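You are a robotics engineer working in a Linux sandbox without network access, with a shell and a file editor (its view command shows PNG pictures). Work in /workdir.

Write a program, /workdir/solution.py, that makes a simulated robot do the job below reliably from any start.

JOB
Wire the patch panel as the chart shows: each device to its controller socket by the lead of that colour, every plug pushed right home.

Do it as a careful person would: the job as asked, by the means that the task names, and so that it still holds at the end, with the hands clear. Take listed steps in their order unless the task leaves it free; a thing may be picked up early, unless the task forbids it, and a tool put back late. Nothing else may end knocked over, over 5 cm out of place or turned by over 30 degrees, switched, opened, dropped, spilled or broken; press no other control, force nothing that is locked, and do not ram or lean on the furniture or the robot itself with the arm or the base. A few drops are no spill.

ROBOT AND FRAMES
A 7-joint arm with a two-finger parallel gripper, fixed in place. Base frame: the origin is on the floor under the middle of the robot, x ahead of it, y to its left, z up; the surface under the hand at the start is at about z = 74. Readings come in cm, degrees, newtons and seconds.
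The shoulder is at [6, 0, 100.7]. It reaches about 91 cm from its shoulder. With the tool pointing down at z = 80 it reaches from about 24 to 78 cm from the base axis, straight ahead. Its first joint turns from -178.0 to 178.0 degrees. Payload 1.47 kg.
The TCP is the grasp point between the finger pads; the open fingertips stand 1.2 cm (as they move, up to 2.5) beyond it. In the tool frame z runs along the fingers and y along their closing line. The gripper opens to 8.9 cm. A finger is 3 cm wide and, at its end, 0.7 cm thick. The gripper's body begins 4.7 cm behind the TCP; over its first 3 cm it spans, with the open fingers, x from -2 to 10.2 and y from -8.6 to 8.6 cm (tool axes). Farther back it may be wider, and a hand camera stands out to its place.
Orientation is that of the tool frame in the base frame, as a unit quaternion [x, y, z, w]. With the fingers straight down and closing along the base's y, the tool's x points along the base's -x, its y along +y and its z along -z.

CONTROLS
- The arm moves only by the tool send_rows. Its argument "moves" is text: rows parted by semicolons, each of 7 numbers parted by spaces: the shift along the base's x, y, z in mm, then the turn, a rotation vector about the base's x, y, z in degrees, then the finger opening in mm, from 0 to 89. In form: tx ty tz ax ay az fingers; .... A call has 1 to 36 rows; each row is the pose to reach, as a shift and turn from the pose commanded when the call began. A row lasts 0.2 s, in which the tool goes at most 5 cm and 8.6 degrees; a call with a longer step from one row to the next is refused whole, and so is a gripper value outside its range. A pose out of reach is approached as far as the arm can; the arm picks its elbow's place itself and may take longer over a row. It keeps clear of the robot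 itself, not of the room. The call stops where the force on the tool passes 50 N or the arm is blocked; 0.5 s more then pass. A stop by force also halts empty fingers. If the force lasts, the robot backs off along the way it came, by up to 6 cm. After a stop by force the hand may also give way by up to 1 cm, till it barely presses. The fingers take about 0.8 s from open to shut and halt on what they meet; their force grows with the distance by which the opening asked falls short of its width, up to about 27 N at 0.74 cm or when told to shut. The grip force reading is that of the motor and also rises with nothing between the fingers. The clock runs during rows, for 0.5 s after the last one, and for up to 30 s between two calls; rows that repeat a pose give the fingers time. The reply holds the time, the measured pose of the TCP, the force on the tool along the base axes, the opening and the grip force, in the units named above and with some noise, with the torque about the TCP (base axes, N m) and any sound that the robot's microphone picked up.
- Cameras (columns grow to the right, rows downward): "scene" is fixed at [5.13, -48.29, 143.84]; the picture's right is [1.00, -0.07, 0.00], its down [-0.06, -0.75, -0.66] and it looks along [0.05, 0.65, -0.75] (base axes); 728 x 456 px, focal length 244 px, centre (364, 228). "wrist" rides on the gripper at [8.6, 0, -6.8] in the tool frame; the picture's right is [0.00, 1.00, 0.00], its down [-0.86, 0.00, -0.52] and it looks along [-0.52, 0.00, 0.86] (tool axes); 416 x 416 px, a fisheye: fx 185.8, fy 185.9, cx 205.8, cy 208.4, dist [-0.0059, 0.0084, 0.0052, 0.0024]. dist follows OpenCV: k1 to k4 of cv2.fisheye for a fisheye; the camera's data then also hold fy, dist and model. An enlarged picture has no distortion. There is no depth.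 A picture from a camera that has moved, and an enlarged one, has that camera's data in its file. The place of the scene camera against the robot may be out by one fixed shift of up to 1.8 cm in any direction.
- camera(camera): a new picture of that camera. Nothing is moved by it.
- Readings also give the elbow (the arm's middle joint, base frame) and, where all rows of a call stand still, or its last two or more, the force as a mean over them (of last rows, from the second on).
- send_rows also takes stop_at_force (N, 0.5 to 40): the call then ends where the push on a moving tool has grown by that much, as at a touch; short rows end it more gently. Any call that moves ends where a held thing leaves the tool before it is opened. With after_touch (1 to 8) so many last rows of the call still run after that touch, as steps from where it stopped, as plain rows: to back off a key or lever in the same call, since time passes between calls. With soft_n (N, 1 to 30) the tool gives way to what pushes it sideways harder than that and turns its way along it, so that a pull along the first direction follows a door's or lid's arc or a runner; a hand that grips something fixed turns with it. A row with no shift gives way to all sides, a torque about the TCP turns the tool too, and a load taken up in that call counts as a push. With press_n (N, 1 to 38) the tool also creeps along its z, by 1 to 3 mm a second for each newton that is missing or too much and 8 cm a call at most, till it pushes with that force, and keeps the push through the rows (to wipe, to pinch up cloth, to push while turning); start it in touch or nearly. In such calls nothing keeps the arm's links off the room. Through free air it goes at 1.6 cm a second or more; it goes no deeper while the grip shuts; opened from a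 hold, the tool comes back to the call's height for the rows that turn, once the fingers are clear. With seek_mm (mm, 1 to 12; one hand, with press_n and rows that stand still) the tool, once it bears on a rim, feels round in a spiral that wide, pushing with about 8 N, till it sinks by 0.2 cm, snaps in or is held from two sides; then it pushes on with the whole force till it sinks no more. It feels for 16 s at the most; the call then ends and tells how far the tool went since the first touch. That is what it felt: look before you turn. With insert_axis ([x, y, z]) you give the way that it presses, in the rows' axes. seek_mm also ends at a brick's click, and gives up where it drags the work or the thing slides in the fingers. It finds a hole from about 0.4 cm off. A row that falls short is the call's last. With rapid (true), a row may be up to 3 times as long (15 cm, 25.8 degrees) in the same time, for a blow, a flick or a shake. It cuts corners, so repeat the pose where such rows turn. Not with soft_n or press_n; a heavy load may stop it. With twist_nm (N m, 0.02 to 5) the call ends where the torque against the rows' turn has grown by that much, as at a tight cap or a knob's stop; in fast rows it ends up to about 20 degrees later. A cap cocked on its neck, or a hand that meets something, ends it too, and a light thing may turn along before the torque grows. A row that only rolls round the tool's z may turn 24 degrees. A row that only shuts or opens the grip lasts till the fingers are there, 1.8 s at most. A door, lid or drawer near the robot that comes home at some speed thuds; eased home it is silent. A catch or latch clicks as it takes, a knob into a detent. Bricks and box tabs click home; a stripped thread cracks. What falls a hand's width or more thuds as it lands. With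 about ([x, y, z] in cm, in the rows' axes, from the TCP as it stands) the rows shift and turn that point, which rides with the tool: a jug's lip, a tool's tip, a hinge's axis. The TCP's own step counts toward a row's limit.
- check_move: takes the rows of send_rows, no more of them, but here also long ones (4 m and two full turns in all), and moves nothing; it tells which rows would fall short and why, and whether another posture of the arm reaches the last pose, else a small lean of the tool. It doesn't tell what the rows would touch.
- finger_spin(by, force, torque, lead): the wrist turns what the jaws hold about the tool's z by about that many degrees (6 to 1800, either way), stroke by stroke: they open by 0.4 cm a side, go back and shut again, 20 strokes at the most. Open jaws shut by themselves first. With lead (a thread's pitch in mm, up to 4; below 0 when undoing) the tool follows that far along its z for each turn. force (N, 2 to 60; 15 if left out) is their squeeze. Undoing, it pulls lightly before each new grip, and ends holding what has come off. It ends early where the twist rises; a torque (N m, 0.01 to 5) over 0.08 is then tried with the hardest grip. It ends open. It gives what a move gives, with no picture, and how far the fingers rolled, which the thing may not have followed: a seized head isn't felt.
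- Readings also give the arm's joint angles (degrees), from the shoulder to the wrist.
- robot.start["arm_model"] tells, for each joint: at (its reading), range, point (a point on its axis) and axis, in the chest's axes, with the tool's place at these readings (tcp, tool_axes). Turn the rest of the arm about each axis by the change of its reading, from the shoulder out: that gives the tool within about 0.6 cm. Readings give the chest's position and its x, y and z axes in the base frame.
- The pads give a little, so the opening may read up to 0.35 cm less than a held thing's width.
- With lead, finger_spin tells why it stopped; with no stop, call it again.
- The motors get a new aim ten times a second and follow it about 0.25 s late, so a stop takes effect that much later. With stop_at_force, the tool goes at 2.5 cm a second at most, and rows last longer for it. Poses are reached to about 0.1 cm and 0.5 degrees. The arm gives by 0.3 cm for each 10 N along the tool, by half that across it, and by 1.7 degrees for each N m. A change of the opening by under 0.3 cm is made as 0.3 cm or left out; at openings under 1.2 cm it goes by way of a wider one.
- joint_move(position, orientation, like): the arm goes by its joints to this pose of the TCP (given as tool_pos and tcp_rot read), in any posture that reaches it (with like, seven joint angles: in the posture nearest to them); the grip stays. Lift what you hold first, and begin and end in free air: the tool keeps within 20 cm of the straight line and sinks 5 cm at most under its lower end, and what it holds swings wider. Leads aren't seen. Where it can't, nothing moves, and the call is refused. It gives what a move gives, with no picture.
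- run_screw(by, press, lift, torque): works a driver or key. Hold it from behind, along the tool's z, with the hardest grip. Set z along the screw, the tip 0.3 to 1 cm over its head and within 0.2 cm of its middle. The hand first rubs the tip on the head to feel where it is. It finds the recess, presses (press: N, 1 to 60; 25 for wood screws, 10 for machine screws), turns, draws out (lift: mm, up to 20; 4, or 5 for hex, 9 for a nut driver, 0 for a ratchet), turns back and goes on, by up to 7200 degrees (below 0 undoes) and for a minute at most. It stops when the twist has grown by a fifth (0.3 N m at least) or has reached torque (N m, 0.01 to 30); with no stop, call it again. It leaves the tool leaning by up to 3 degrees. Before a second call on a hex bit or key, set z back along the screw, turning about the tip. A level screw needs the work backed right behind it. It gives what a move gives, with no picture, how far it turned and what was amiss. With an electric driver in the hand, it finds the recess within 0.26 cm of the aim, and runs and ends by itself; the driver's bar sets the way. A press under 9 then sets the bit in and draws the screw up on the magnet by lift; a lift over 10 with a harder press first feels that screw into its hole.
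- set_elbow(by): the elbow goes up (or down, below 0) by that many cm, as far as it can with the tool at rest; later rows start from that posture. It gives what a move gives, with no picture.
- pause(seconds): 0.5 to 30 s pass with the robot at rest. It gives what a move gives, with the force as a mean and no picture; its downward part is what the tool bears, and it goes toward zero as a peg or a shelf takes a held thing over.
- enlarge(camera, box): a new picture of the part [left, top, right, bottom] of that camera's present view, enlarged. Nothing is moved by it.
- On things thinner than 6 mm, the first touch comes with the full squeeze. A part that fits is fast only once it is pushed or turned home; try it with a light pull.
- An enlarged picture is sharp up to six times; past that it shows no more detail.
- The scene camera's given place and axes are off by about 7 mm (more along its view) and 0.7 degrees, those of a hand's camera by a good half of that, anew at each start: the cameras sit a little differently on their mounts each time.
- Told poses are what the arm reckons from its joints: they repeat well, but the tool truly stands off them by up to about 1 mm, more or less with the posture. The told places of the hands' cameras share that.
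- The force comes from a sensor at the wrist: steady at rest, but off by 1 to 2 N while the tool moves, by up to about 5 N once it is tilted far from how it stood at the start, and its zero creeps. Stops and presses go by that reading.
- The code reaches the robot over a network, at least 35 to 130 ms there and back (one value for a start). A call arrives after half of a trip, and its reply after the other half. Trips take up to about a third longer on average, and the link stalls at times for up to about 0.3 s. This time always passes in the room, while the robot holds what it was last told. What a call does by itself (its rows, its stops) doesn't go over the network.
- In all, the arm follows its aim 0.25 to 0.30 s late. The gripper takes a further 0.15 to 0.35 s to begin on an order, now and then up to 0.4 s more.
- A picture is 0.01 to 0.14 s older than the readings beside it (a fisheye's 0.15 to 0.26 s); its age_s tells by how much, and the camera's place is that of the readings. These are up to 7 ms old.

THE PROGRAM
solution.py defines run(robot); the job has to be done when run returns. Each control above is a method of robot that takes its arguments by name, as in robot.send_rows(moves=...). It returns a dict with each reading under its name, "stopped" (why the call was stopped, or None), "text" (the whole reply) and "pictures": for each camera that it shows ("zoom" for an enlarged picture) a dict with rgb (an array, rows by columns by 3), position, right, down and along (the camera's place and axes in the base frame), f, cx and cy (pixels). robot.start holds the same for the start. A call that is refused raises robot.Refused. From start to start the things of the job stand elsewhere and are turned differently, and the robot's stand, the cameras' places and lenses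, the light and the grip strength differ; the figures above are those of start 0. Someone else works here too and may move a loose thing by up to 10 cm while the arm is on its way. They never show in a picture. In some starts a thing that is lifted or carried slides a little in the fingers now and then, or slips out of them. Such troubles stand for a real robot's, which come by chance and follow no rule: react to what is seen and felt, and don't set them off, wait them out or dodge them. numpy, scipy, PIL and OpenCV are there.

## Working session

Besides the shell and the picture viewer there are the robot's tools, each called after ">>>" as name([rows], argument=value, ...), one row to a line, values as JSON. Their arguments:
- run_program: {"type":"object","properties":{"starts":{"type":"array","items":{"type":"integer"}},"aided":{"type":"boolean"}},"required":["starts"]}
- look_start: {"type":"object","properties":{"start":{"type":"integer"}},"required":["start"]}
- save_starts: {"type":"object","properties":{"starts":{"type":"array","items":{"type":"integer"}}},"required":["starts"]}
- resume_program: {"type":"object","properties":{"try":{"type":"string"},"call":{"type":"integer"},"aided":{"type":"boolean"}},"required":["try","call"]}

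Start 0 reads:
clock: 0.0
tool_pos: [37.53, 11.11, 110.4]
tcp_rot: [-0.001, 1.0, 0.0, 0.0]
force: [0.0, 0.0, 0.0]
ft_torque: [0.0, 0.0, 0.0]
gripper_width: 8.87
gripper_force: 0.0
joint angles: [68.7, -35.5, -33.9, 119.4, -18.9, 91.1, -140.4]
elbow: [3.9, -13.6, 127.08]
chest position: [-0.01, -0.01, 100.71]
chest axes: [[1.0, 0.0004, 0.0], [-0.0004, 1.0, 0.0], [0.0, 0.0, 1.0]]
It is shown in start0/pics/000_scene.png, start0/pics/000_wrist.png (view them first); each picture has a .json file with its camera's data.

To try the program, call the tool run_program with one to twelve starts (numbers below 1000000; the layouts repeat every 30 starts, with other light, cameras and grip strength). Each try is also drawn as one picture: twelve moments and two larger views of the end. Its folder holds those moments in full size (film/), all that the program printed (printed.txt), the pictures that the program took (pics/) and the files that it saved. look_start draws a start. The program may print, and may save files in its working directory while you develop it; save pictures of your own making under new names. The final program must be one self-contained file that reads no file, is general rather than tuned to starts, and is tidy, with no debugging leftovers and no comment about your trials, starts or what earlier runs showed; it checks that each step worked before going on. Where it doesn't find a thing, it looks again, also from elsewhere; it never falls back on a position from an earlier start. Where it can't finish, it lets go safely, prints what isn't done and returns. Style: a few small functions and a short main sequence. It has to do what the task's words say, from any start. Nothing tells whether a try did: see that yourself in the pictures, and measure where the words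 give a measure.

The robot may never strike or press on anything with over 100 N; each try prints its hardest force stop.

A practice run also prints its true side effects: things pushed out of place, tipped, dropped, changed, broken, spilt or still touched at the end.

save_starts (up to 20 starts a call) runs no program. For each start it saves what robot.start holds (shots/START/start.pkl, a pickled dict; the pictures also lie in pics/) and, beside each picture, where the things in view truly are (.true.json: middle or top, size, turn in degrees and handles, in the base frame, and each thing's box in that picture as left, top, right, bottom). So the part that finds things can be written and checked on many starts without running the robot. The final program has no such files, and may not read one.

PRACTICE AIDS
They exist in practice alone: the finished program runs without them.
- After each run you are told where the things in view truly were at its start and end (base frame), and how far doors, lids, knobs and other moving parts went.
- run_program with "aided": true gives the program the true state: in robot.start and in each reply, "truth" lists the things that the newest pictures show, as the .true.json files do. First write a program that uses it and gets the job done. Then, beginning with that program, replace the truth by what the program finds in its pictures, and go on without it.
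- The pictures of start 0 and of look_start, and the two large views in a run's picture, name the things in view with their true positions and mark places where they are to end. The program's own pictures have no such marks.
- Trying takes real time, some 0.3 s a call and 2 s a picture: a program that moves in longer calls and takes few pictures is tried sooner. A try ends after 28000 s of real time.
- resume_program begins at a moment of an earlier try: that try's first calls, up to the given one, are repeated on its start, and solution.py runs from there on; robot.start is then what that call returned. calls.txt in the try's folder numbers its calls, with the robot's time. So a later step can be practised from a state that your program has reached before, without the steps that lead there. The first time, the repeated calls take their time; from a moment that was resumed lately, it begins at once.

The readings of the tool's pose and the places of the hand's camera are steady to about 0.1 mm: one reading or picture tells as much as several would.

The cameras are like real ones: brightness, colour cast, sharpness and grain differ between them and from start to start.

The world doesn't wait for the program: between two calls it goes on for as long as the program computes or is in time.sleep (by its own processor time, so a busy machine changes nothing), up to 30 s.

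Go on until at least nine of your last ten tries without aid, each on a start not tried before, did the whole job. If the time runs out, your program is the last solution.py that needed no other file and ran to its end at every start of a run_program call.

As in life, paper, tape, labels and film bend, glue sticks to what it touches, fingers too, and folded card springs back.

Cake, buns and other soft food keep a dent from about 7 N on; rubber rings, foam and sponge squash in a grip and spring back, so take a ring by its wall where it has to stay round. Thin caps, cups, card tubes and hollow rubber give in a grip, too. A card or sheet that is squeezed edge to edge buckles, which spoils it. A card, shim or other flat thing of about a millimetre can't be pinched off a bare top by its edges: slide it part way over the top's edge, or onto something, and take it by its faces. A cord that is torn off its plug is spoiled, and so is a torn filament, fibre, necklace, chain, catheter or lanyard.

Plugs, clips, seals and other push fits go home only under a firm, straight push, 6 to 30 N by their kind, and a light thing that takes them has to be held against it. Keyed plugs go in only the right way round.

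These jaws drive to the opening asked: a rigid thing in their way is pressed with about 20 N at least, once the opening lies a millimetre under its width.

```bash
cd /workdir; ls -laR . | head -50; cat start0/pics/*.json; nproc; free -g; python3 -c "import cv2, scipy, numpy; print(cv2.__version__, scipy.__version__, numpy.__version__)"
```

```text
.:
total 16
drwxr-xr-x  4 agent agent 4096 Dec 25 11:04 .
drwxr-xr-x 22 root  root  4096 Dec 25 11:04 ..
drwxr-xr-x  2 agent agent 4096 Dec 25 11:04 pics
drwxr-xr-x  3 agent agent 4096 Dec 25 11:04 start0

./pics:
total 8
drwxr-xr-x 2 agent agent 4096 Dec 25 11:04 .
drwxr-xr-x 4 agent agent 4096 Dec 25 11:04 ..

./start0:
total 12
drwxr-xr-x 3 agent agent 4096 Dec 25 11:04 .
drwxr-xr-x 4 agent agent 4096 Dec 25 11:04 ..
drwxr-xr-x 2 agent agent 4096 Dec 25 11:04 pics

./start0/pics:
total 772
drwxr-xr-x 2 agent agent   4096 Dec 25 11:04 .
drwxr-xr-x 3 agent agent   4096 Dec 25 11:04 ..
-rw-r--r-- 1 agent agent    195 Jan  1  1970 000_scene.json
-rw-r--r-- 1 agent agent 516371 Jan  1  1970 000_scene.png
-rw-r--r-- 1 agent agent    269 Jan  1  1970 000_wrist.json
-rw-r--r-- 1 agent agent 251700 Jan  1  1970 000_wrist.png
{"position": [5.13, -48.29, 143.84], "right": [0.9972, -0.0747, 0.0], "down": [-0.0563, -0.7522, -0.6565], "along": [0.049, 0.6546, -0.7544], "f": 244.0, "cx": 364.0, "cy": 228.0, "age_s": 0.067}{"position": [28.84, 11.05, 117.24], "right": [-0.0006, 1.0, 0.0005], "down": [0.8554, 0.0003, 0.5181], "along": [0.5181, 0.0007, -0.8554], "f": 185.8, "cx": 205.8, "cy": 208.4, "fy": 185.9, "dist": [-0.0059, 0.0084, 0.0052, 0.0024], "model": "fisheye", "age_s": 0.177}2
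               total        used        free      shared  buff/cache   available
Mem:               3           0           3           0           0           3
Swap:              0           0           0
4.12.0 1.16.1 2.3.5
```

View /workdir/start0/pics/000_scene.png

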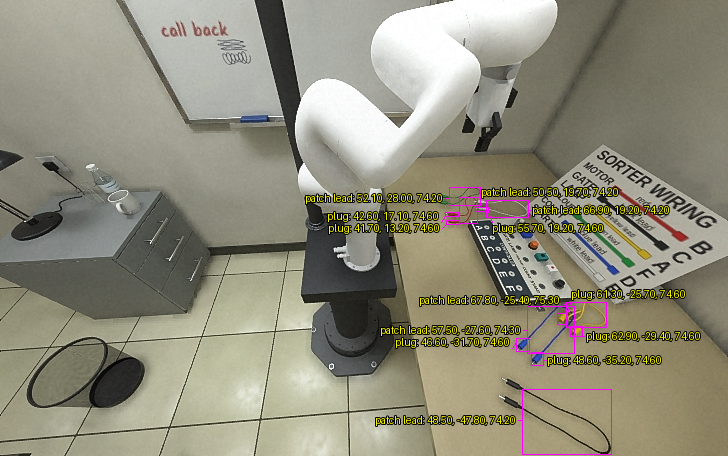

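View /workdir/start0/pics/000_wrist.png

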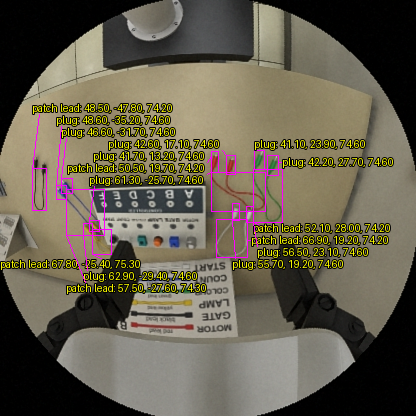

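>>> save_starts(starts=[0,1,2,3,4,5,6,7,8,9,10,11,12,13,14,15,16,17,18,19])

```text
shots/0: start.pkl, pics/000_scene.true.json, pics/000_wrist.true.json
shots/1: start.pkl, pics/000_scene.true.json, pics/000_wrist.true.json
shots/2: start.pkl, pics/000_scene.true.json, pics/000_wrist.true.json
shots/3: start.pkl, pics/000_scene.true.json, pics/000_wrist.true.json
shots/4: start.pkl, pics/000_scene.true.json, pics/000_wrist.true.json
shots/5: start.pkl, pics/000_scene.true.json, pics/000_wrist.true.json
shots/6: start.pkl, pics/000_scene.true.json, pics/000_wrist.true.json
shots/7: start.pkl, pics/000_scene.true.json, pics/000_wrist.true.json
shots/8: start.pkl, pics/000_scene.true.json, pics/000_wrist.true.json
shots/9: start.pkl, pics/000_scene.true.json, pics/000_wrist.true.json
shots/10: start.pkl, pics/000_scene.true.json, pics/000_wrist.true.json
shots/11: start.pkl, pics/000_scene.true.json, pics/000_wrist.true.json
shots/12: start.pkl, pics/000_scene.true.json, pics/000_wrist.true.json
shots/13: start.pkl, pics/000_scene.true.json, pics/000_wrist.true.json
shots/14: start.pkl, pics/000_scene.true.json, pics/000_wrist.true.json
shots/15: start.pkl, pics/000_scene.true.json, pics/000_wrist.true.json
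shots/16: start.pkl, pics/000_scene.true.json, pics/000_wrist.true.json
shots/17: start.pkl, pics/000_scene.true.json, pics/000_wrist.true.json
shots/18: start.pkl, pics/000_scene.true.json, pics/000_wrist.true.json
shots/19: start.pkl, pics/000_scene.true.json, pics/000_wrist.true.json
```

```bash
cd /workdir; ls -R shots/0; cat shots/0/pics/000_scene.true.json; echo; cat shots/0/pics/000_wrist.true.json; echo; python3 -c "
import pickle
d=pickle.load(open('shots/0/start.pkl','rb'))
for k,v in d.items():
    if k=='pictures':
        for c,p in v.items():
            print(c,{a:(b if a!='rgb' else b.shape) for a,b in p.items()})
    else: print(k,repr(v))
"; pip list 2>/dev/null; fc-list | head -30
```

```text
shots/0:
pics
start.pkl

shots/0/pics:
000_scene.json
000_scene.png
000_scene.true.json
000_wrist.json
000_wrist.png
000_wrist.true.json
{"time_s": 0.0, "things": [{"name": "patch lead", "centre": [52.1, 28.0, 74.2], "corners": [[44.4, 27.1, 74.6], [43.3, 23.3, 74.6], [59.4, 30.0, 74.2], [58.2, 32.6, 74.2]], "top_z": 74.6, "box": [449, 187, 480, 205]}, {"name": "plug", "centre": [42.2, 27.7, 74.6], "size": [1.3, 1.3, 5.0], "yaw": -106.0, "tilt": 90, "foot_top_z": [74.0, 75.3]}, {"name": "plug", "centre": [41.1, 23.9, 74.6], "size": [1.3, 1.3, 5.0], "yaw": -106.0, "tilt": 90, "foot_top_z": [74.0, 75.3]}, {"name": "patch lead", "centre": [50.5, 19.7, 74.2], "corners": [[43.9, 12.7, 74.6], [45.6, 12.5, 74.4], [55.5, 25.2, 74.2], [53.7, 27.0, 74.2]], "top_z": 74.6, "box": [459, 197, 477, 223]}, {"name": "plug", "centre": [42.6, 17.1, 74.6], "size": [1.3, 1.3, 5.0], "yaw": -102.0, "tilt": 90, "foot_top_z": [74.0, 75.3], "box": [445, 212, 458, 216]}, {"name": "plug", "centre": [41.7, 13.2, 74.6], "size": [1.3, 1.3, 5.0], "yaw": -102.0, "tilt": 90, "foot_top_z": [74.0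, 75.3], "box": [446, 220, 459, 224]}, {"name": "patch lead", "centre": [66.9, 19.2, 74.2], "corners": [[58.8, 22.7, 74.6], [58.0, 18.8, 74.6], [73.1, 15.8, 74.2], [71.7, 22.6, 74.2]], "top_z": 74.6, "box": [486, 200, 528, 217]}, {"name": "plug", "centre": [56.5, 23.1, 74.6], "size": [1.3, 1.3, 5.0], "yaw": -102.0, "tilt": 90, "foot_top_z": [74.0, 75.3]}, {"name": "plug", "centre": [55.7, 19.2, 74.6], "size": [1.3, 1.3, 5.0], "yaw": -102.0, "tilt": 90, "foot_top_z": [74.0, 75.3], "box": [475, 207, 488, 211]}, {"name": "patch lead", "centre": [67.8, -25.4, 75.3], "corners": [[63.2, -24.5, 74.6], [64.9, -28.4, 74.6], [73.5, -26.9, 74.2], [72.9, -23.5, 74.5]], "top_z": 77.4, "box": [566, 302, 606, 327]}, {"name": "plug", "centre": [61.3, -25.7, 74.6], "size": [1.3, 1.3, 5.0], "yaw": -59.0, "tilt": 90, "foot_top_z": [73.9, 75.4], "box": [557, 313, 567, 324]}, {"name": "plug", "centre": [62.9, -29.4, 74.6], "size": [1.3, 1.3, 5.0], "yaw": -64.0, "tilt": 90, "foot_top_z": [73.9, 75.4], "box": [570, 326, 582, 336]}, {"name": "patch lead", "centre": [57.5, -27.6, 74.3], "corners": [[48.5, -30.6, 74.6], [50.6, -34.0, 74.6], [65.2, -24.8, 74.4], [63.5, -22.2, 74.2]], "top_z": 74.6, "box": [527, 306, 574, 353]}, {"name": "plug", "centre": [46.6, -31.7, 74.6], "size": [1.3, 1.3, 5.0], "yaw": -59.0, "tilt": 90, "foot_top_z": [73.9, 75.4], "box": [516, 338, 529, 351]}, {"name": "plug", "centre": [48.6, -35.2, 74.6], "size": [1.3, 1.3, 5.0], "yaw": -59.0, "tilt": 90, "foot_top_z": [73.9, 75.4], "box": [531, 352, 543, 365]}, {"name": "patch lead", "centre": [48.5, -47.8, 74.2], "corners": [[39.7, -44.7, 74.6], [54.0, -53.3, 74.2], [55.6, -50.5, 74.2], [41.8, -41.3, 74.6]], "top_z": 74.6, "box": [522, 389, 611, 454]}]}
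{"time_s": 0.0, "things": [{"name": "patch lead", "centre": [52.1, 28.0, 74.2], "corners": [[44.4, 27.1, 74.6], [43.3, 23.3, 74.6], [59.4, 30.0, 74.2], [58.2, 32.6, 74.2]], "top_z": 74.6, "box": [253, 169, 282, 222]}, {"name": "plug", "centre": [42.2, 27.7, 74.6], "size": [1.3, 1.3, 5.0], "yaw": -106.0, "tilt": 90, "foot_top_z": [74.0, 75.3], "box": [267, 155, 278, 175]}, {"name": "plug", "centre": [41.1, 23.9, 74.6], "size": [1.3, 1.3, 5.0], "yaw": -106.0, "tilt": 90, "foot_top_z": [74.0, 75.3], "box": [254, 150, 264, 169]}, {"name": "patch lead", "centre": [50.5, 19.7, 74.2], "corners": [[43.9, 12.7, 74.6], [45.6, 12.5, 74.4], [55.5, 25.2, 74.2], [53.7, 27.0, 74.2]], "top_z": 74.6, "box": [211, 172, 265, 211]}, {"name": "plug", "centre": [42.6, 17.1, 74.6], "size": [1.3, 1.3, 5.0], "yaw": -102.0, "tilt": 90, "foot_top_z": [74.0, 75.3], "box": [226, 155, 235, 174]}, {"name": "plug", "centre": [41.7, 13.2, 74.6], "size": [1.3, 1.3, 5.0], "yaw": -102.0, "tilt": 90, "foot_top_z": [74.0, 75.3], "box": [211, 151, 218, 172]}, {"name": "patch lead", "centre": [66.9, 19.2, 74.2], "corners": [[58.8, 22.7, 74.6], [58.0, 18.8, 74.6], [73.1, 15.8, 74.2], [71.7, 22.6, 74.2]], "top_z": 74.6, "box": [216, 219, 247, 257]}, {"name": "plug", "centre": [56.5, 23.1, 74.6], "size": [1.3, 1.3, 5.0], "yaw": -102.0, "tilt": 90, "foot_top_z": [74.0, 75.3], "box": [246, 206, 253, 222]}, {"name": "plug", "centre": [55.7, 19.2, 74.6], "size": [1.3, 1.3, 5.0], "yaw": -102.0, "tilt": 90, "foot_top_z": [74.0, 75.3], "box": [232, 203, 239, 220]}, {"name": "patch lead", "centre": [67.8, -25.4, 75.3], "corners": [[63.2, -24.5, 74.6], [64.9, -28.4, 74.6], [73.5, -26.9, 74.2], [72.9, -23.5, 74.5]], "top_z": 77.4, "box": [92, 229, 111, 254]}, {"name": "plug", "centre": [61.3, -25.7, 74.6], "size": [1.3, 1.3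, 5.0], "yaw": -59.0, "tilt": 90, "foot_top_z": [73.9, 75.4], "box": [89, 220, 99, 231]}, {"name": "plug", "centre": [62.9, -29.4, 74.6], "size": [1.3, 1.3, 5.0], "yaw": -64.0, "tilt": 90, "foot_top_z": [73.9, 75.4], "box": [83, 223, 92, 235]}, {"name": "patch lead", "centre": [57.5, -27.6, 74.3], "corners": [[48.5, -30.6, 74.6], [50.6, -34.0, 74.6], [65.2, -24.8, 74.4], [63.5, -22.2, 74.2]], "top_z": 74.6, "box": [66, 189, 104, 235]}, {"name": "plug", "centre": [46.6, -31.7, 74.6], "size": [1.3, 1.3, 5.0], "yaw": -59.0, "tilt": 90, "foot_top_z": [73.9, 75.4], "box": [61, 178, 72, 193]}, {"name": "plug", "centre": [48.6, -35.2, 74.6], "size": [1.3, 1.3, 5.0], "yaw": -59.0, "tilt": 90, "foot_top_z": [73.9, 75.4], "box": [56, 185, 66, 199]}, {"name": "patch lead", "centre": [48.5, -47.8, 74.2], "corners": [[39.7, -44.7, 74.6], [54.0, -53.3, 74.2], [55.6, -50.5, 74.2], [41.8, -41.3, 74.6]], "top_z": 74.6, "box": [32, 168, 46, 210]}]}
stopped None
text 'clock: 0.0\ntool_pos: [37.53, 11.11, 110.4]\ntcp_rot: [-0.001, 1.0, 0.0, 0.0]\nforce: [0.0, 0.0, 0.0]\nft_torque: [0.0, 0.0, 0.0]\ngripper_width: 8.87\ngripper_force: 0.0\njoint angles: [68.7, -35.5, -33.9, 119.4, -18.9, 91.1, -140.4]\nelbow: [3.9, -13.6, 127.08]\nchest position: [-0.01, -0.01, 100.71]\nchest axes: [[1.0, 0.0004, 0.0], [-0.0004, 1.0, 0.0], [0.0, 0.0, 1.0]]'
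clock 0.0
tool_pos [37.53, 11.11, 110.4]
tcp_rot [-0.001, 1.0, 0.0, 0.0]
force [0.0, 0.0, 0.0]
ft_torque [0.0, 0.0, 0.0]
gripper_width 8.87
gripper_force 0.0
joint angles [68.7, -35.5, -33.9, 119.4, -18.9, 91.1, -140.4]
elbow [3.9, -13.6, 127.08]
chest position [-0.01, -0.01, 100.71]
chest axes [[1.0, 0.0004, 0.0], [-0.0004, 1.0, 0.0], [0.0, 0.0, 1.0]]
scene {'position': array([  5.13, -48.29, 143.84]), 'right': array([ 0.9972, -0.0747,  0.    ]), 'down': array([-0.0563, -0.7522, -0.6565]), 'along': array([ 0.049 ,  0.6546, -0.7544]), 'f': 244.0, 'cx': 364.0, 'cy': 228.0, 'age_s': 0.067, 'rgb': (456, 728, 3)}
wrist {'position': array([ 28.84,  11.05, 117.24]), 'right': array([-6.e-04,  1.e+00,  5.e-04]), 'down': array([8.554e-01, 3.000e-04, 5.181e-01]), 'along': array([ 5.181e-01,  7.000e-04, -8.554e-01]), 'f': 185.8, 'cx': 205.8, 'cy': 208.4, 'fy': 185.9, 'dist': array([-0.0059,  0.0084,  0.0052,  0.0024]), 'model': 'fisheye', 'age_s': 0.177, 'rgb': (416, 416, 3)}
arm_model {'at': [68.71, -35.46, -33.87, 119.43, -18.88, 91.07, -140.36], 'range': [[-175.0, 175.0], [-116.0, 118.0], [-175.0, 175.0], [-3.0, 181.0], [-175.0, 175.0], [-95.0, 178.0], [-175.0, 175.0]], 'point': [[6.0, 0.0, 0.0], [6.0, 0.0, 0.0], [-0.17, -15.84, 23.87], [3.85, -13.59, 26.4], [31.7, 6.25, 34.39], [31.7, 6.25, 34.39], [37.55, 11.1, 24.69]], 'axis': [[0.0, 0.0, 1.0], [-0.9318, 0.363, 0.0], [-0.2106, -0.5405, 0.8146], [-0.6088, 0.7244, 0.3233], [0.7696, 0.6382, 0.0192], [-0.6383, 0.7698, -0.0002], [0.0005, 0.0002, -1.0]], 'slides': [False, False, False, False, False, False, False], 'tcp': [37.56, 11.1, 9.71], 'tool_axes': [[-1.0, -0.0005, -0.0005], [-0.0005, 1.0, 0.0002], [0.0005, 0.0002, -1.0]]}bash: fc-list: command not found
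```

>>> save_starts(starts=[20,21,22,23,24,25,26,27,28,29])

```text
shots/20: start.pkl, pics/000_scene.true.json, pics/000_wrist.true.json
shots/21: start.pkl, pics/000_scene.true.json, pics/000_wrist.true.json
shots/22: start.pkl, pics/000_scene.true.json, pics/000_wrist.true.json
shots/23: start.pkl, pics/000_scene.true.json, pics/000_wrist.true.json
shots/24: start.pkl, pics/000_scene.true.json, pics/000_wrist.true.json
shots/25: start.pkl, pics/000_scene.true.json, pics/000_wrist.true.json
shots/26: start.pkl, pics/000_scene.true.json, pics/000_wrist.true.json
shots/27: start.pkl, pics/000_scene.true.json, pics/000_wrist.true.json
shots/28: start.pkl, pics/000_scene.true.json, pics/000_wrist.true.json
shots/29: start.pkl, pics/000_scene.true.json, pics/000_wrist.true.json
```

View /workdir/v/scenes0.jpg

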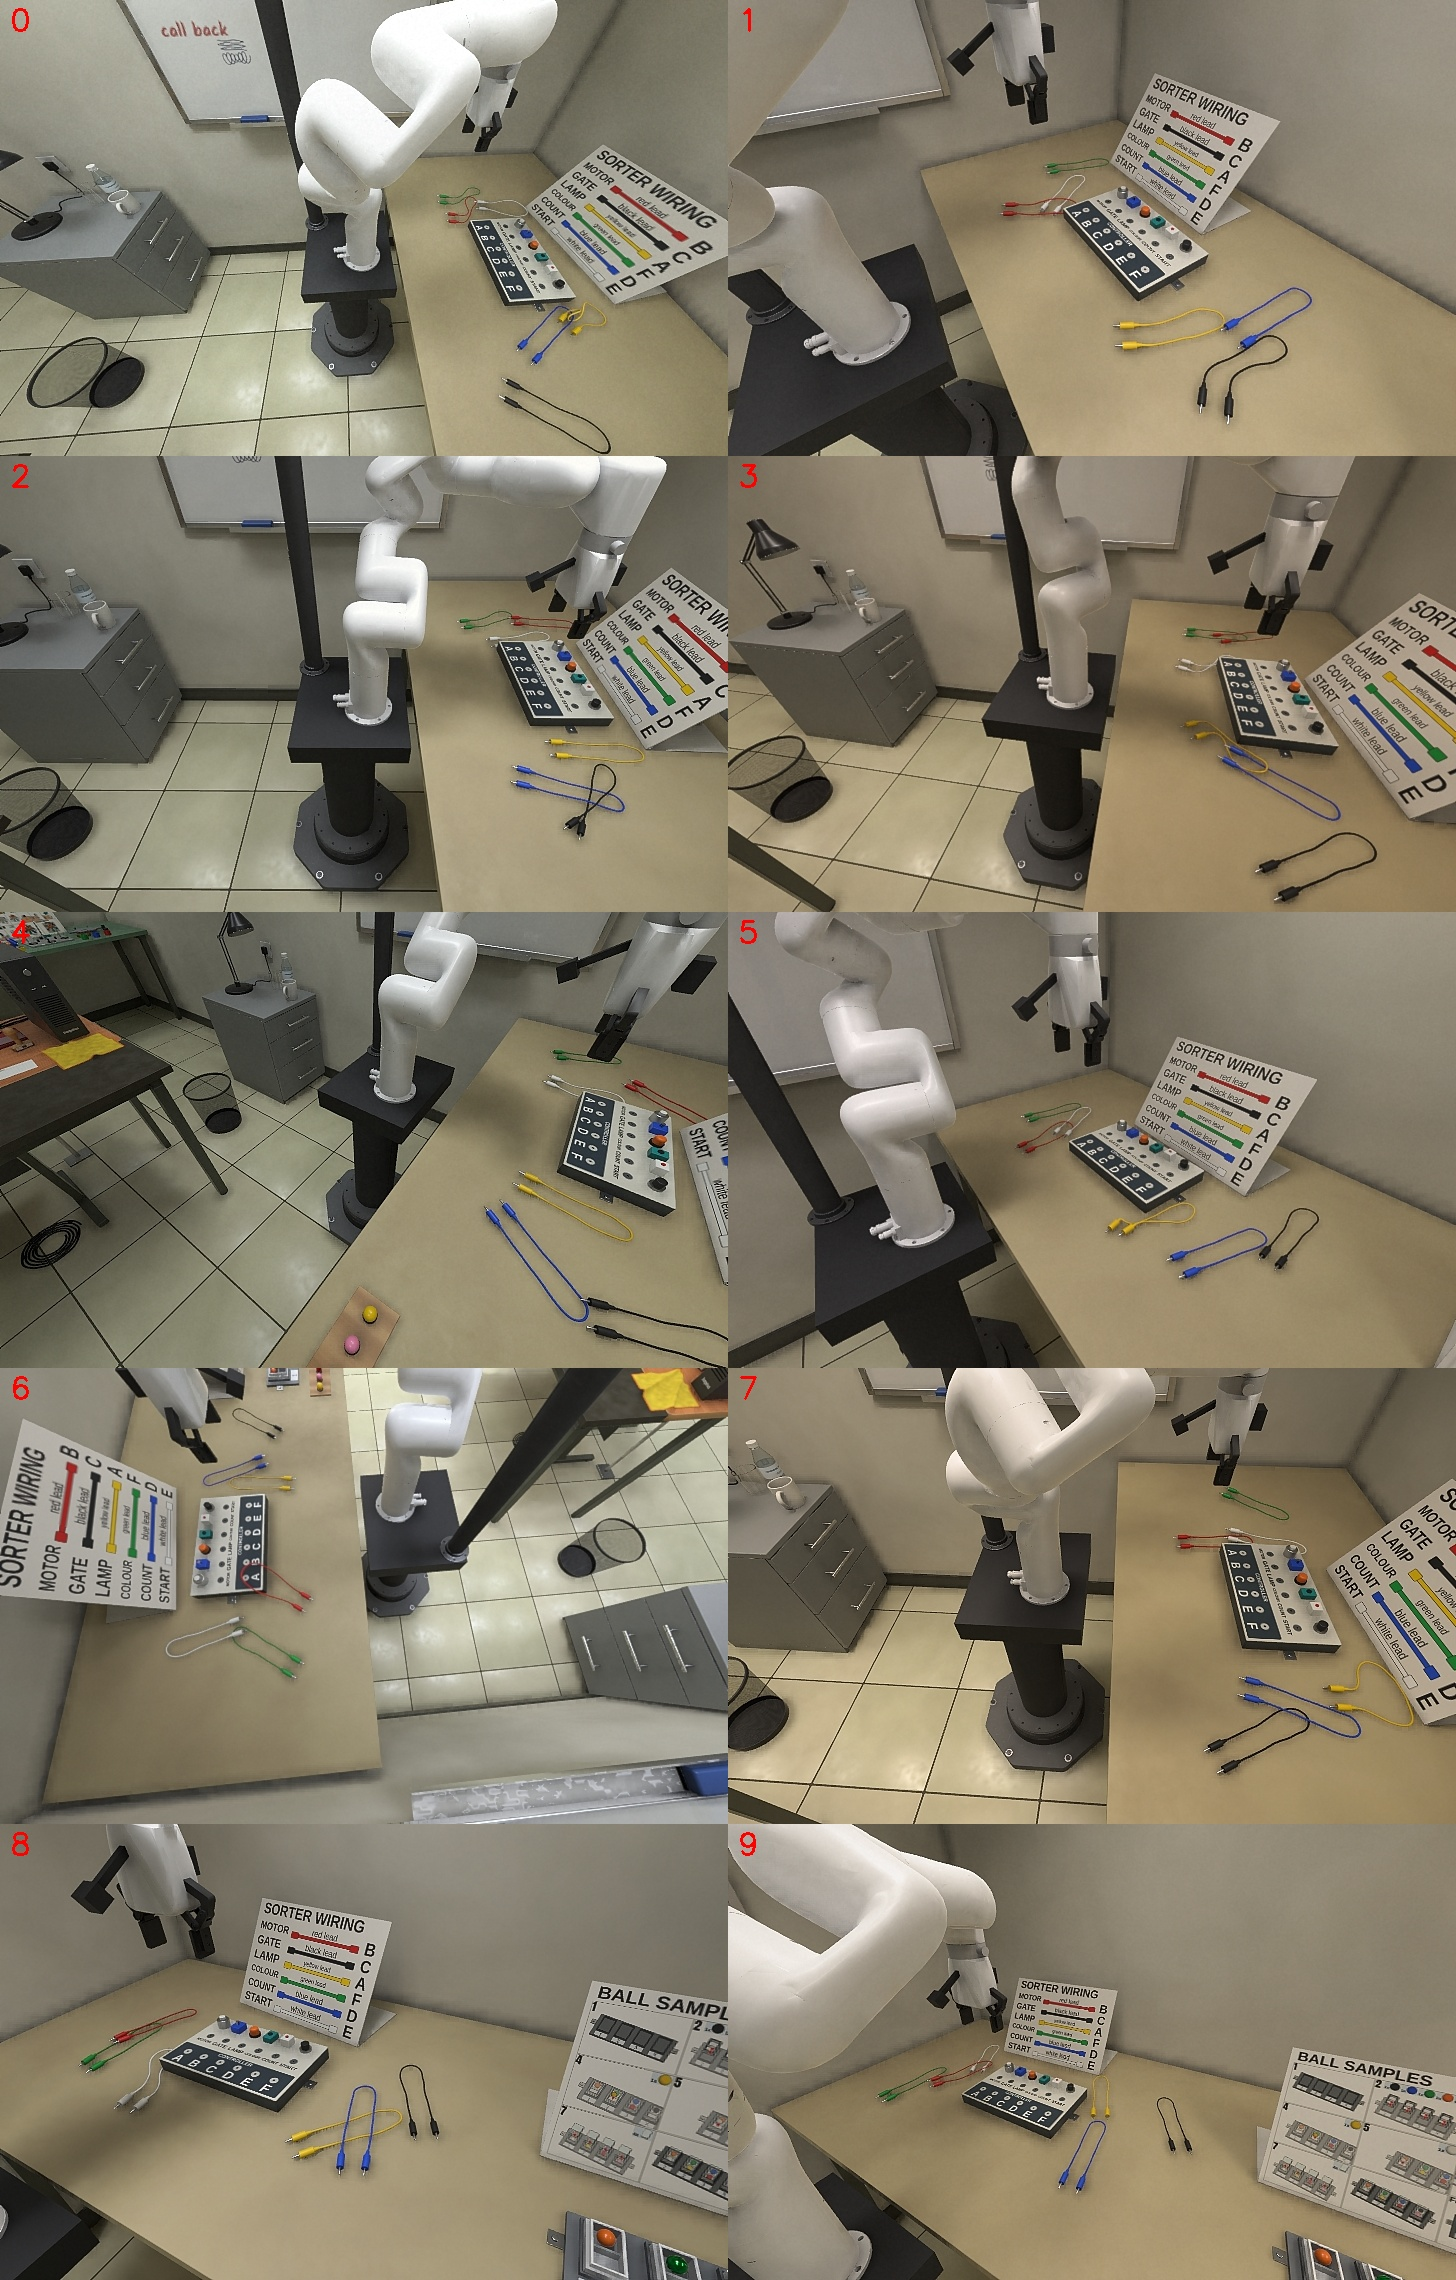

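View /workdir/v/wrists0.jpg

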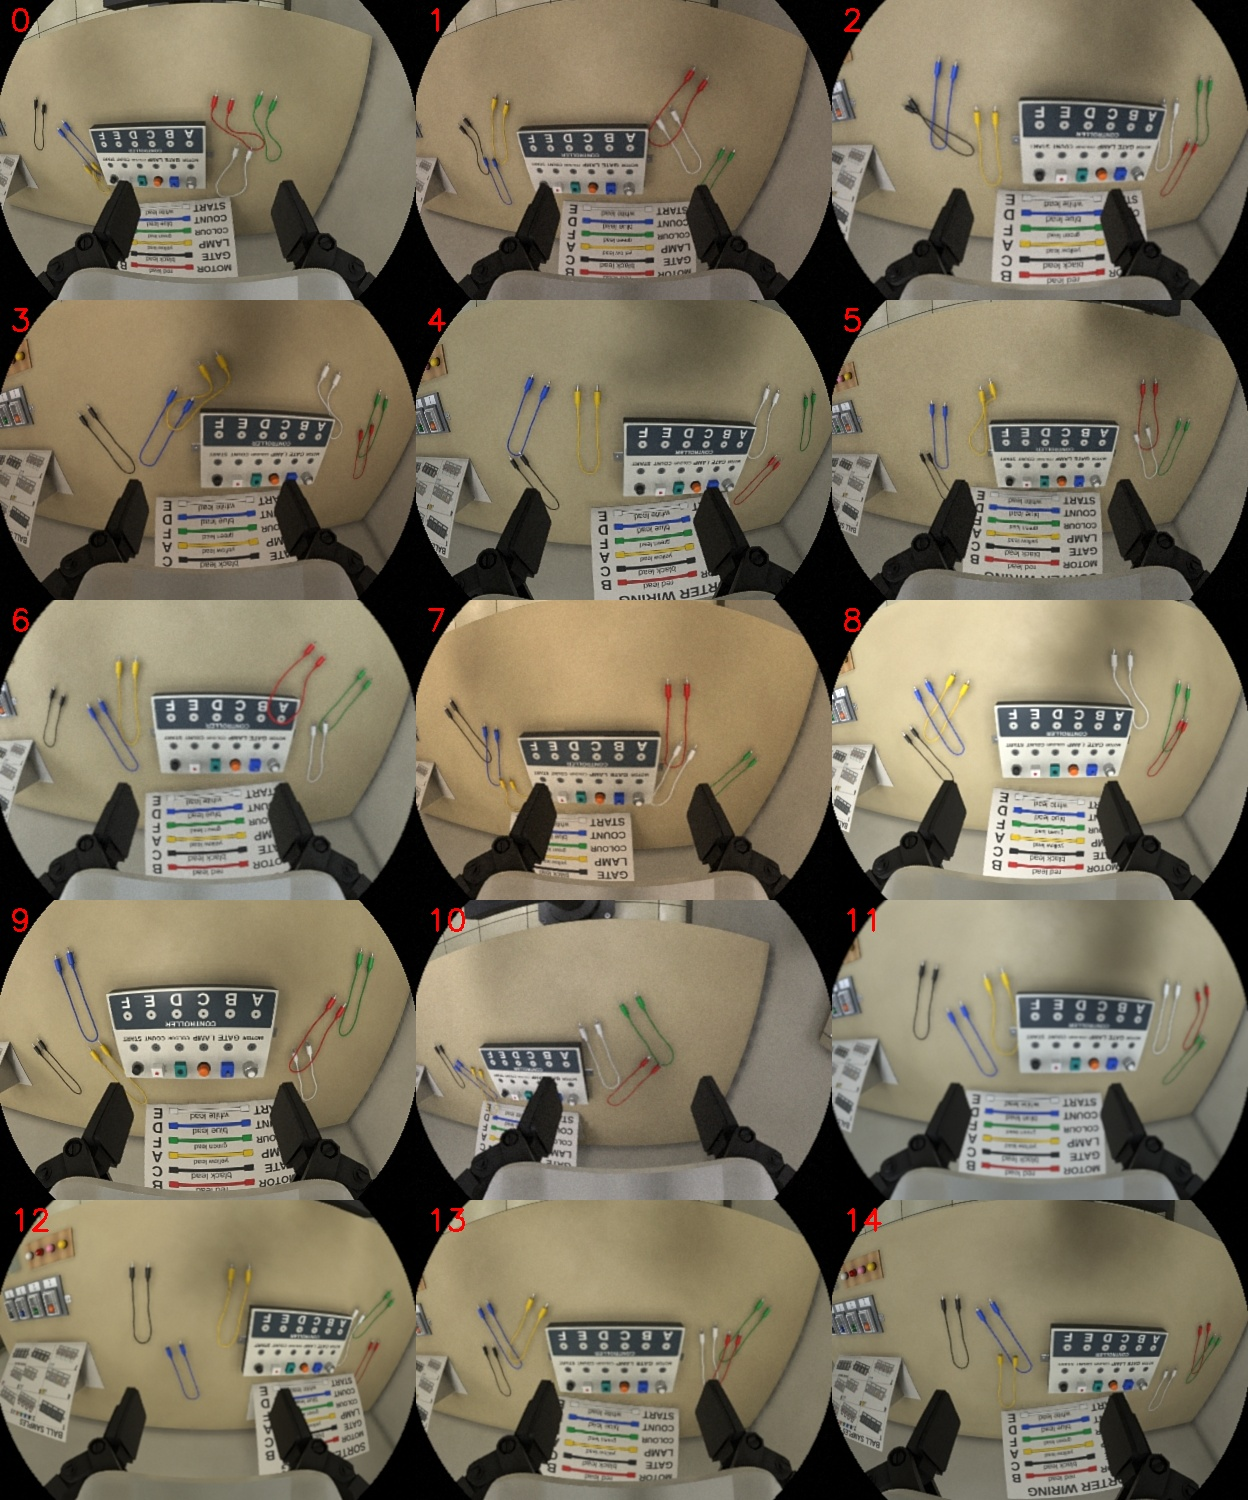

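View /workdir/v/wrists1.jpg

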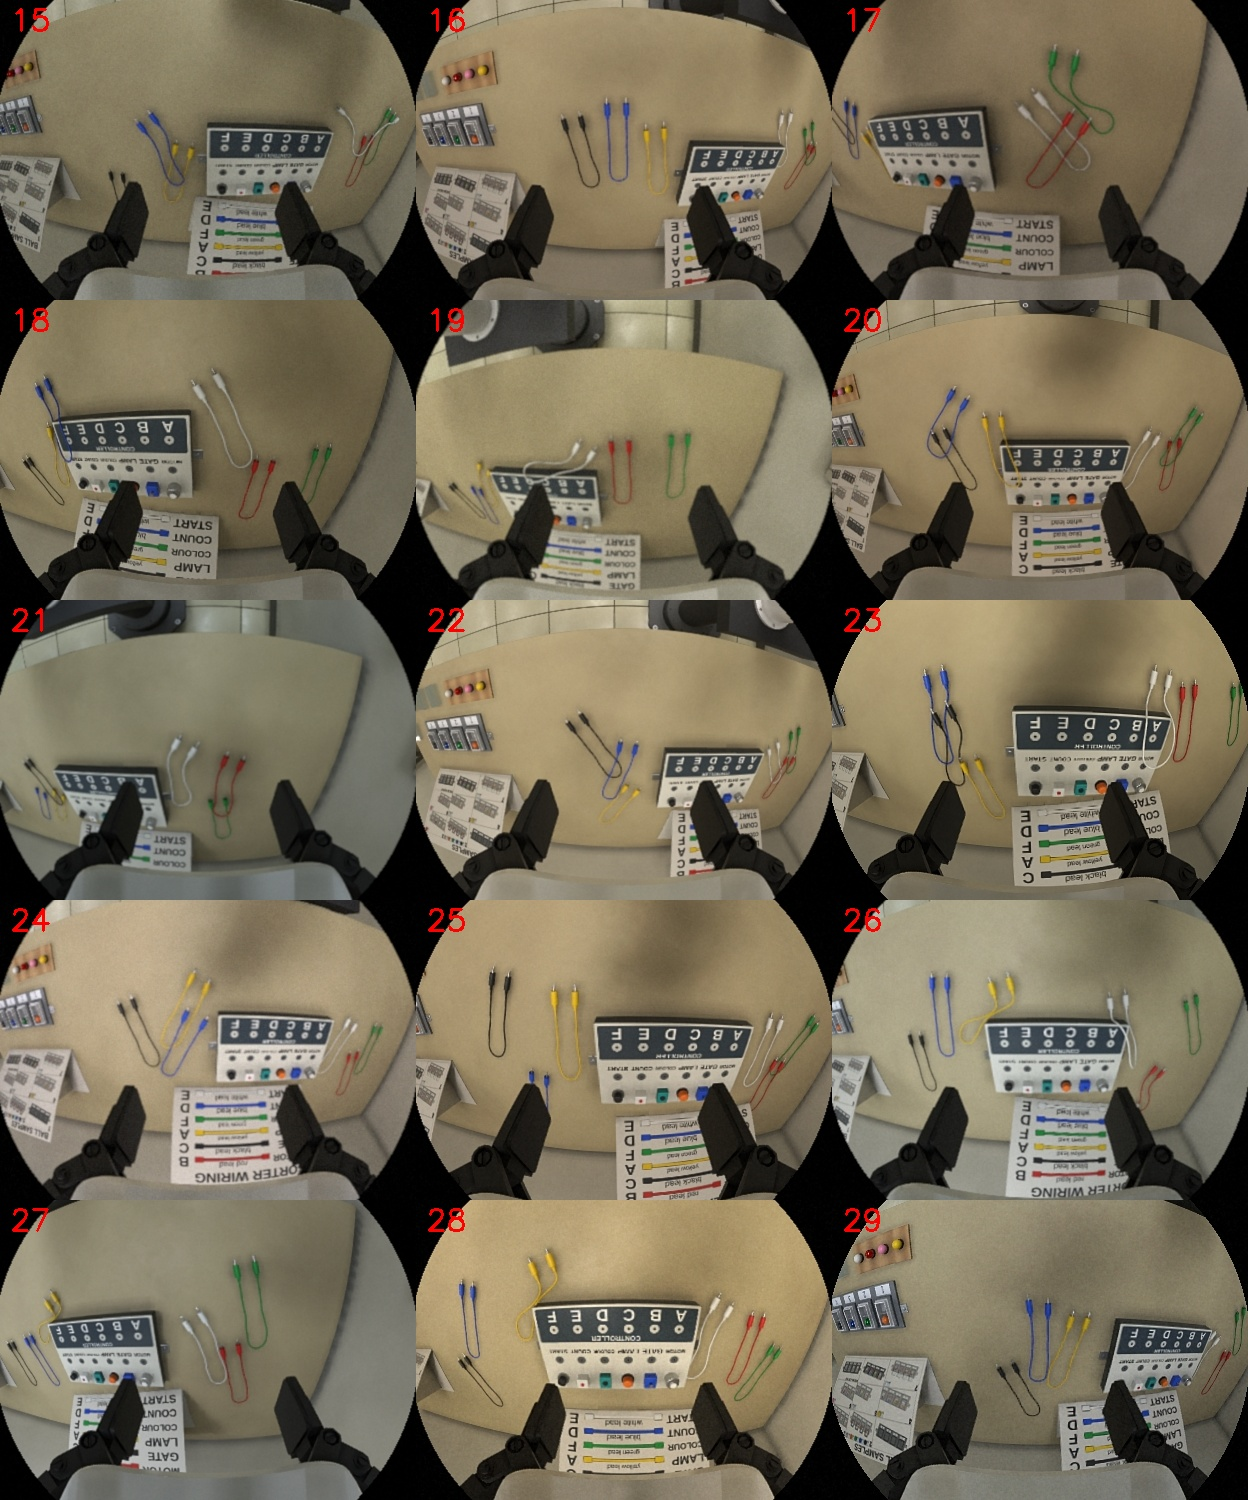

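```bash
cd /workdir; python3 -c "
import json,numpy as np
for s in range(30):
    seen={}
    for c in ('scene','wrist'):
        for t in json.load(open(f'shots/{s}/pics/000_{c}.true.json'))['things']:
            seen[(t['name'],tuple(t['centre']))]=t
    P=[t for t in seen.values() if t['name']=='plug']
    print(s,set(t['name'] for t in seen.values())-{'plug','patch lead'},' '.join('(%.0f,%.0f,%.1f|%d,%d)'%(*t['centre'],t['yaw'],t['tilt']) for t in P))
"
```

```text
0 set() (42,28,74.6|-106,90) (41,24,74.6|-106,90) (43,17,74.6|-102,90) (42,13,74.6|-102,90) (56,23,74.6|-102,90) (56,19,74.6|-102,90) (61,-26,74.6|-59,90) (63,-29,74.6|-64,90) (47,-32,74.6|-59,90) (49,-35,74.6|-59,90)
1 set() (61,37,74.6|-104,90) (60,33,74.6|-104,90) (42,24,74.6|-120,90) (40,20,74.6|-120,90) (49,17,74.6|-55,90) (52,14,74.6|-55,90) (47,-24,74.6|-120,90) (45,-28,74.6|-120,90) (64,-35,74.6|-94,90) (63,-39,74.6|-94,90)
2 set() (40,42,74.6|-80,90) (40,38,74.6|-80,90) (58,44,74.6|-94,90) (58,40,74.6|-94,90) (47,31,74.6|-81,90) (48,27,74.6|-81,90) (51,-11,74.6|-93,90) (51,-15,74.6|-93,90) (41,-19,74.6|-110,90) (39,-23,74.6|-107,90)
3 set() (41,42,74.6|-78,90) (40,38,74.6|-91,90) (50,40,74.7|-75,90) (52,35,74.7|-70,90) (38,21,74.6|-109,90) (37,17,74.6|-109,90) (37,-7,74.6|-60,90) (39,-10,74.6|-60,90) (46,-13,74.6|-122,90) (44,-17,74.6|-122,90)
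4 set() (42,50,74.6|-64,90) (44,47,74.6|-64,90) (66,44,74.6|-117,90) (64,40,74.6|-117,90) (45,33,74.6|-99,90) (44,29,74.6|-99,90) (47,-11,74.6|-94,90) (47,-15,74.6|-94,90) (46,-22,74.6|-124,90) (43,-25,74.6|-124,90)
5 set() (47,32,74.6|-92,90) (47,28,74.6|-92,90) (37,16,74.6|-81,90) (38,12,74.6|-81,90) (49,17,74.6|-58,90) (51,13,74.6|-58,90) (39,-25,74.6|-78,90) (40,-28,74.6|-87,90) (44,-38,74.6|-103,90) (43,-42,74.6|-103,90)
6 set() (41,49,74.6|-124,90) (38,46,74.6|-124,90) (38,31,74.6|-125,90) (35,28,74.6|-125,90) (54,37,74.7|-76,89) (55,33,74.6|-75,90) (41,-10,74.6|-98,90) (40,-14,74.6|-98,90) (49,-20,74.6|-71,90) (50,-23,74.6|-70,90)
7 set() (61,46,74.6|-127,90) (58,43,74.6|-127,90) (42,21,74.6|-84,90) (43,17,74.6|-84,90) (58,25,74.6|-108,90) (56,21,74.6|-108,90) (69,-25,74.6|-90,90) (69,-29,74.6|-90,90) (52,-24,74.6|-104,90) (51,-28,74.6|-104,90)
8 set() (42,24,74.6|-79,90) (41,20,74.6|-88,90) (52,27,74.7|-102,87) (51,25,74.6|-107,90) (36,4,74.6|-83,90) (37,0,74.6|-83,90) (43,-33,74.6|-126,90) (41,-36,74.6|-129,90) (42,-43,74.7|-67,88) (43,-47,74.7|-73,89)
9 set() (38,41,74.6|-92,90) (38,37,74.6|-92,90) (51,34,74.6|-116,90) (49,30,74.6|-116,90) (61,28,74.6|-62,90) (63,24,74.6|-62,90) (61,-21,74.6|-65,90) (62,-25,74.6|-65,90) (39,-25,74.6|-81,90) (39,-29,74.6|-81,90)
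10 set() (42,30,74.6|-62,90) (44,27,74.6|-62,90) (60,36,74.6|-124,90) (58,32,74.6|-124,90) (48,21,74.6|-75,90) (49,17,74.6|-75,90) (64,-23,74.6|-101,90) (63,-27,74.6|-101,90) (60,-33,74.6|-50,90) (62,-36,74.6|-50,90)
11 set() (60,54,74.6|-117,90) (58,50,74.6|-117,90) (42,47,74.6|-56,90) (44,43,74.6|-56,90) (44,35,74.6|-85,90) (44,31,74.6|-85,90) (44,-8,74.6|-75,90) (45,-12,74.6|-75,90) (51,-19,74.6|-71,90) (52,-23,74.6|-71,90)
12 set() (41,36,74.6|-129,90) (38,33,74.6|-129,90) (57,37,74.6|-90,90) (57,33,74.6|-90,90) (48,22,74.6|-112,90) (46,19,74.6|-112,90) (40,-17,74.6|-92,90) (40,-21,74.6|-92,90) (60,-33,74.6|-77,90) (60,-37,74.6|-77,90)
13 set() (42,47,74.6|-119,90) (40,43,74.6|-119,90) (51,39,74.7|-92,88) (51,35,74.7|-87,89) (49,30,74.6|-79,90) (51,27,74.6|-74,90) (44,-12,74.6|-127,90) (41,-15,74.6|-125,90) (42,-28,74.6|-76,90) (43,-32,74.6|-75,90)
14 set() (50,56,74.6|-103,90) (50,51,74.7|-105,89) (45,46,74.6|-68,90) (46,42,74.6|-71,90) (63,38,74.6|-87,90) (63,34,74.6|-87,90) (57,-15,74.6|-96,90) (57,-19,74.6|-96,90) (43,-19,74.6|-63,90) (44,-22,74.6|-64,90)
15 set() (42,48,74.6|-110,90) (40,45,74.6|-110,90) (50,41,74.6|-84,90) (50,37,74.6|-84,90) (42,24,74.6|155,90) (42,51,74.8|30,83) (54,-15,74.6|-106,90) (54,-19,74.6|-106,90) (46,-23,74.6|-58,90) (48,-26,74.6|-58,90)
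16 set() (40,25,74.6|-52,90) (43,22,74.6|-52,90) (49,33,74.6|-95,90) (48,29,74.6|-96,90) (38,11,74.6|-77,90) (39,7,74.6|-77,90) (45,-28,74.6|-81,90) (45,-32,74.6|-81,90) (39,-36,74.6|-89,90) (40,-40,74.6|-89,90)
17 set() (38,33,74.6|-99,90) (38,29,74.6|-99,90) (51,36,74.7|-116,89) (50,32,74.7|-117,88) (46,26,74.6|-51,90) (48,23,74.6|-51,90) (52,-20,74.6|-66,90) (53,-24,74.6|-66,90) (44,-24,74.6|-119,90) (42,-28,74.6|-119,90)
18 set() (56,44,74.6|-86,90) (56,40,74.6|-86,90) (60,29,74.6|-93,90) (59,25,74.6|-93,90) (41,16,74.6|-59,90) (43,12,74.6|-59,90) (51,-22,74.6|-98,90) (50,-26,74.6|-98,90) (38,-22,74.6|-73,90) (40,-26,74.6|-73,90)
19 set() (38,48,74.6|-84,90) (38,44,74.6|-84,90) (40,34,74.6|-88,90) (40,30,74.6|-88,90) (42,25,74.6|-122,90) (40,22,74.6|-122,90) (49,-9,74.6|-126,90) (47,-12,74.6|-126,90) (58,-18,74.6|-93,90) (58,-22,74.6|-93,90)
20 set() (49,36,74.6|-115,90) (47,32,74.6|-115,90) (57,30,74.6|-76,90) (58,26,74.6|-76,90) (57,21,74.6|-111,90) (55,17,74.6|-111,90) (52,-20,74.6|-88,90) (52,-24,74.6|-88,90) (47,-29,74.6|-129,90) (45,-32,74.6|-129,90)
21 set() (63,38,74.6|-82,90) (64,34,74.6|-82,90) (51,40,74.6|-107,90) (50,37,74.6|-107,90) (48,30,74.6|-122,90) (45,26,74.6|-122,90) (66,-16,74.6|-121,90) (64,-20,74.6|-121,90) (66,-28,74.6|-119,90) (64,-31,74.6|-120,90)
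22 set() (40,23,74.6|-62,90) (42,19,74.6|-62,90) (52,27,74.7|-99,89) (52,22,74.7|-97,89) (45,14,74.6|-53,90) (48,11,74.6|-56,90) (63,-32,74.6|-119,90) (61,-36,74.6|-119,90) (47,-34,74.6|-100,90) (47,-38,74.6|-100,90)
23 set() (36,43,74.6|-61,90) (38,39,74.6|-61,90) (41,23,74.6|-74,90) (42,19,74.6|-74,90) (40,15,74.6|-93,90) (40,11,74.6|-93,90) (60,-24,74.6|-78,90) (61,-28,74.6|-78,90) (40,-29,74.6|-85,90) (41,-33,74.6|-85,90)
24 set() (50,43,74.6|-92,90) (50,39,74.6|-92,90) (60,34,74.6|-79,90) (61,31,74.6|-79,90) (50,28,74.6|-108,90) (48,24,74.6|-108,90) (41,-19,74.6|-113,90) (39,-22,74.6|-116,90) (50,-19,74.6|-119,90) (48,-24,74.6|-115,90)
25 set() (47,44,74.6|-118,90) (45,40,74.6|-118,90) (60,35,74.6|-101,90) (59,31,74.6|-101,90) (47,27,74.6|-91,90) (47,23,74.6|-91,90) (43,-19,74.6|-95,90) (43,-23,74.6|-95,90) (62,-29,74.6|-106,90) (61,-33,74.6|-106,90)
26 set() (39,38,74.6|-57,90) (41,34,74.6|-57,90) (64,34,74.6|-117,90) (62,30,74.6|-117,90) (42,15,74.6|-75,90) (43,11,74.6|-75,90) (39,-10,74.6|-78,90) (40,-14,74.6|-78,90) (38,-24,74.6|-97,90) (37,-28,74.6|-97,90)
27 set() (38,42,74.6|-76,90) (38,39,74.6|-76,90) (57,40,74.6|-76,90) (58,36,74.6|-76,90) (49,31,74.6|-60,90) (51,28,74.6|-60,90) (40,-8,74.6|-63,90) (42,-11,74.6|-63,90) (52,-25,74.6|-79,90) (53,-29,74.6|-79,90)
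28 set() (59,46,74.6|-108,90) (58,42,74.6|-108,90) (50,35,74.6|-91,90) (50,31,74.6|-91,90) (48,24,74.6|-112,90) (47,20,74.6|-112,90) (38,-12,74.6|-73,90) (40,-16,74.6|-73,90) (42,-33,74.6|-108,90) (41,-37,74.6|-108,90)
29 set() (40,35,74.6|-56,90) (42,32,74.6|-56,90) (57,38,74.6|-90,90) (57,34,74.6|-90,90) (52,25,74.6|-119,90) (50,21,74.6|-119,90) (48,-23,74.6|-103,90) (48,-26,74.6|-102,90) (45,-31,74.6|-89,90) (44,-35,74.6|-83,90)
```

```bash
cd /workdir; cat > lib0.py <<'EOF'
import numpy as np, cv2, pickle
from scipy.spatial.transform import Rotation as Rot
def unit(v): v=np.asarray(v,float); return v/np.linalg.norm(v)
DOWN=np.array([[-1.,0,0],[0,1,0],[0,0,-1]])
def Rz(d): return Rot.from_euler('z',d,degrees=True).as_matrix()
def Ry(d): return Rot.from_euler('y',d,degrees=True).as_matrix()
def Rx(d): return Rot.from_euler('x',d,degrees=True).as_matrix()
class Arm:
    def __init__(s,robot):
        s.r=robot; s.note(robot.start); s.grip=s.last['gripper_width']*10; s.grip=min(89,s.grip); s.n=0; s.log=[]
    def note(s,rep):
        s.last=rep
        if 'tool_pos' in rep:
            s.p=np.array(rep['tool_pos'],float); s.R=Rot.from_quat(rep['tcp_rot']).as_matrix(); s.q=np.array(rep['joint angles'])
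        return rep
    def rows(s,way,step=4.,turn=8.):
        out=[]; p,R=s.p,s.R
        for P,Q in way:
            P=np.asarray(P,float); rv=Rot.from_matrix(Q@R.T).as_rotvec()
            n=max(1,int(np.ceil(max(np.linalg.norm(P-p)/step,np.degrees(np.linalg.norm(rv))/turn))))
            for i in range(1,n+1): out.append((p+(P-p)*i/n,Rot.from_rotvec(rv*i/n).as_matrix()@R))
            p,R=P,Q
        return out
    def text(s,rows,p0,R0):
        return '; '.join(' '.join('%.2f'%v for v in (*(10*(p-p0)),*Rot.from_matrix(R@R0.T).as_rotvec(degrees=True),s.grip)) for p,R in rows)
    def go(s,p=None,R=None,grip=None,step=4.,turn=8.,way=None,hold=0,**k):
        if grip is not None: s.grip=grip
        rows=s.rows(way or [(s.p if p is None else p,s.R if R is None else R)],step,turn)
        rows+=rows[-1:]*hold
        while rows:
            part,rows=rows[:20],rows[20:]
            rep=s.note(s.r.send_rows(moves=s.text(part,s.p,s.R),**k))
            if rep['stopped']: print('STOP',rep['stopped']); break
        return rep
    def save(s,name,rep):
        pickle.dump(rep,open(name+'.pkl','wb'))
EOF
cat > exp.py <<'EOF'
def run(robot):
    a=Arm(robot)
    r=a.go([52,-3,100],DOWN); print(r['text']); print(r.keys(), r['pictures'].keys())
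    r=robot.camera(camera='wrist'); print(r['text'], r.keys())
    r=robot.enlarge(camera='wrist',box=[100,100,316,316]); print(r['text'],{k:(v if k!='rgb' else v.shape) for k,v in r['pictures']['zoom'].items()})
    r=a.go([54,-3,86],DOWN,grip=30)
    r=robot.enlarge(camera='wrist',box=[100,100,316,316])
    r=robot.enlarge(camera='wrist',box=[170,130,240,200]); print(r['text'],{k:(v if k!='rgb' else v.shape) for k,v in r['pictures']['zoom'].items()})
    r=a.go([43,15,82],DOWN,grip=13)
    r=robot.enlarge(camera='wrist',box=[130,130,286,286])
    r=robot.enlarge(camera='wrist',box=[0,0,416,416]); print(r['text'],{k:(v if k!='rgb' else v.shape) for k,v in r['pictures']['zoom'].items()})
    r=a.go([40,-25,90],DOWN,grip=13)
    r=robot.enlarge(camera='scene',box=[440,100,640,340])
    r=a.go([40,-25,90],Rz(90)@DOWN,grip=13)
    r=robot.enlarge(camera='scene',box=[440,100,640,340])
    print(robot.check_move(moves='400 0 0 0 0 0 13')) 
EOF
cat lib0.py exp.py > solution.py
```

```text
(no output)
```

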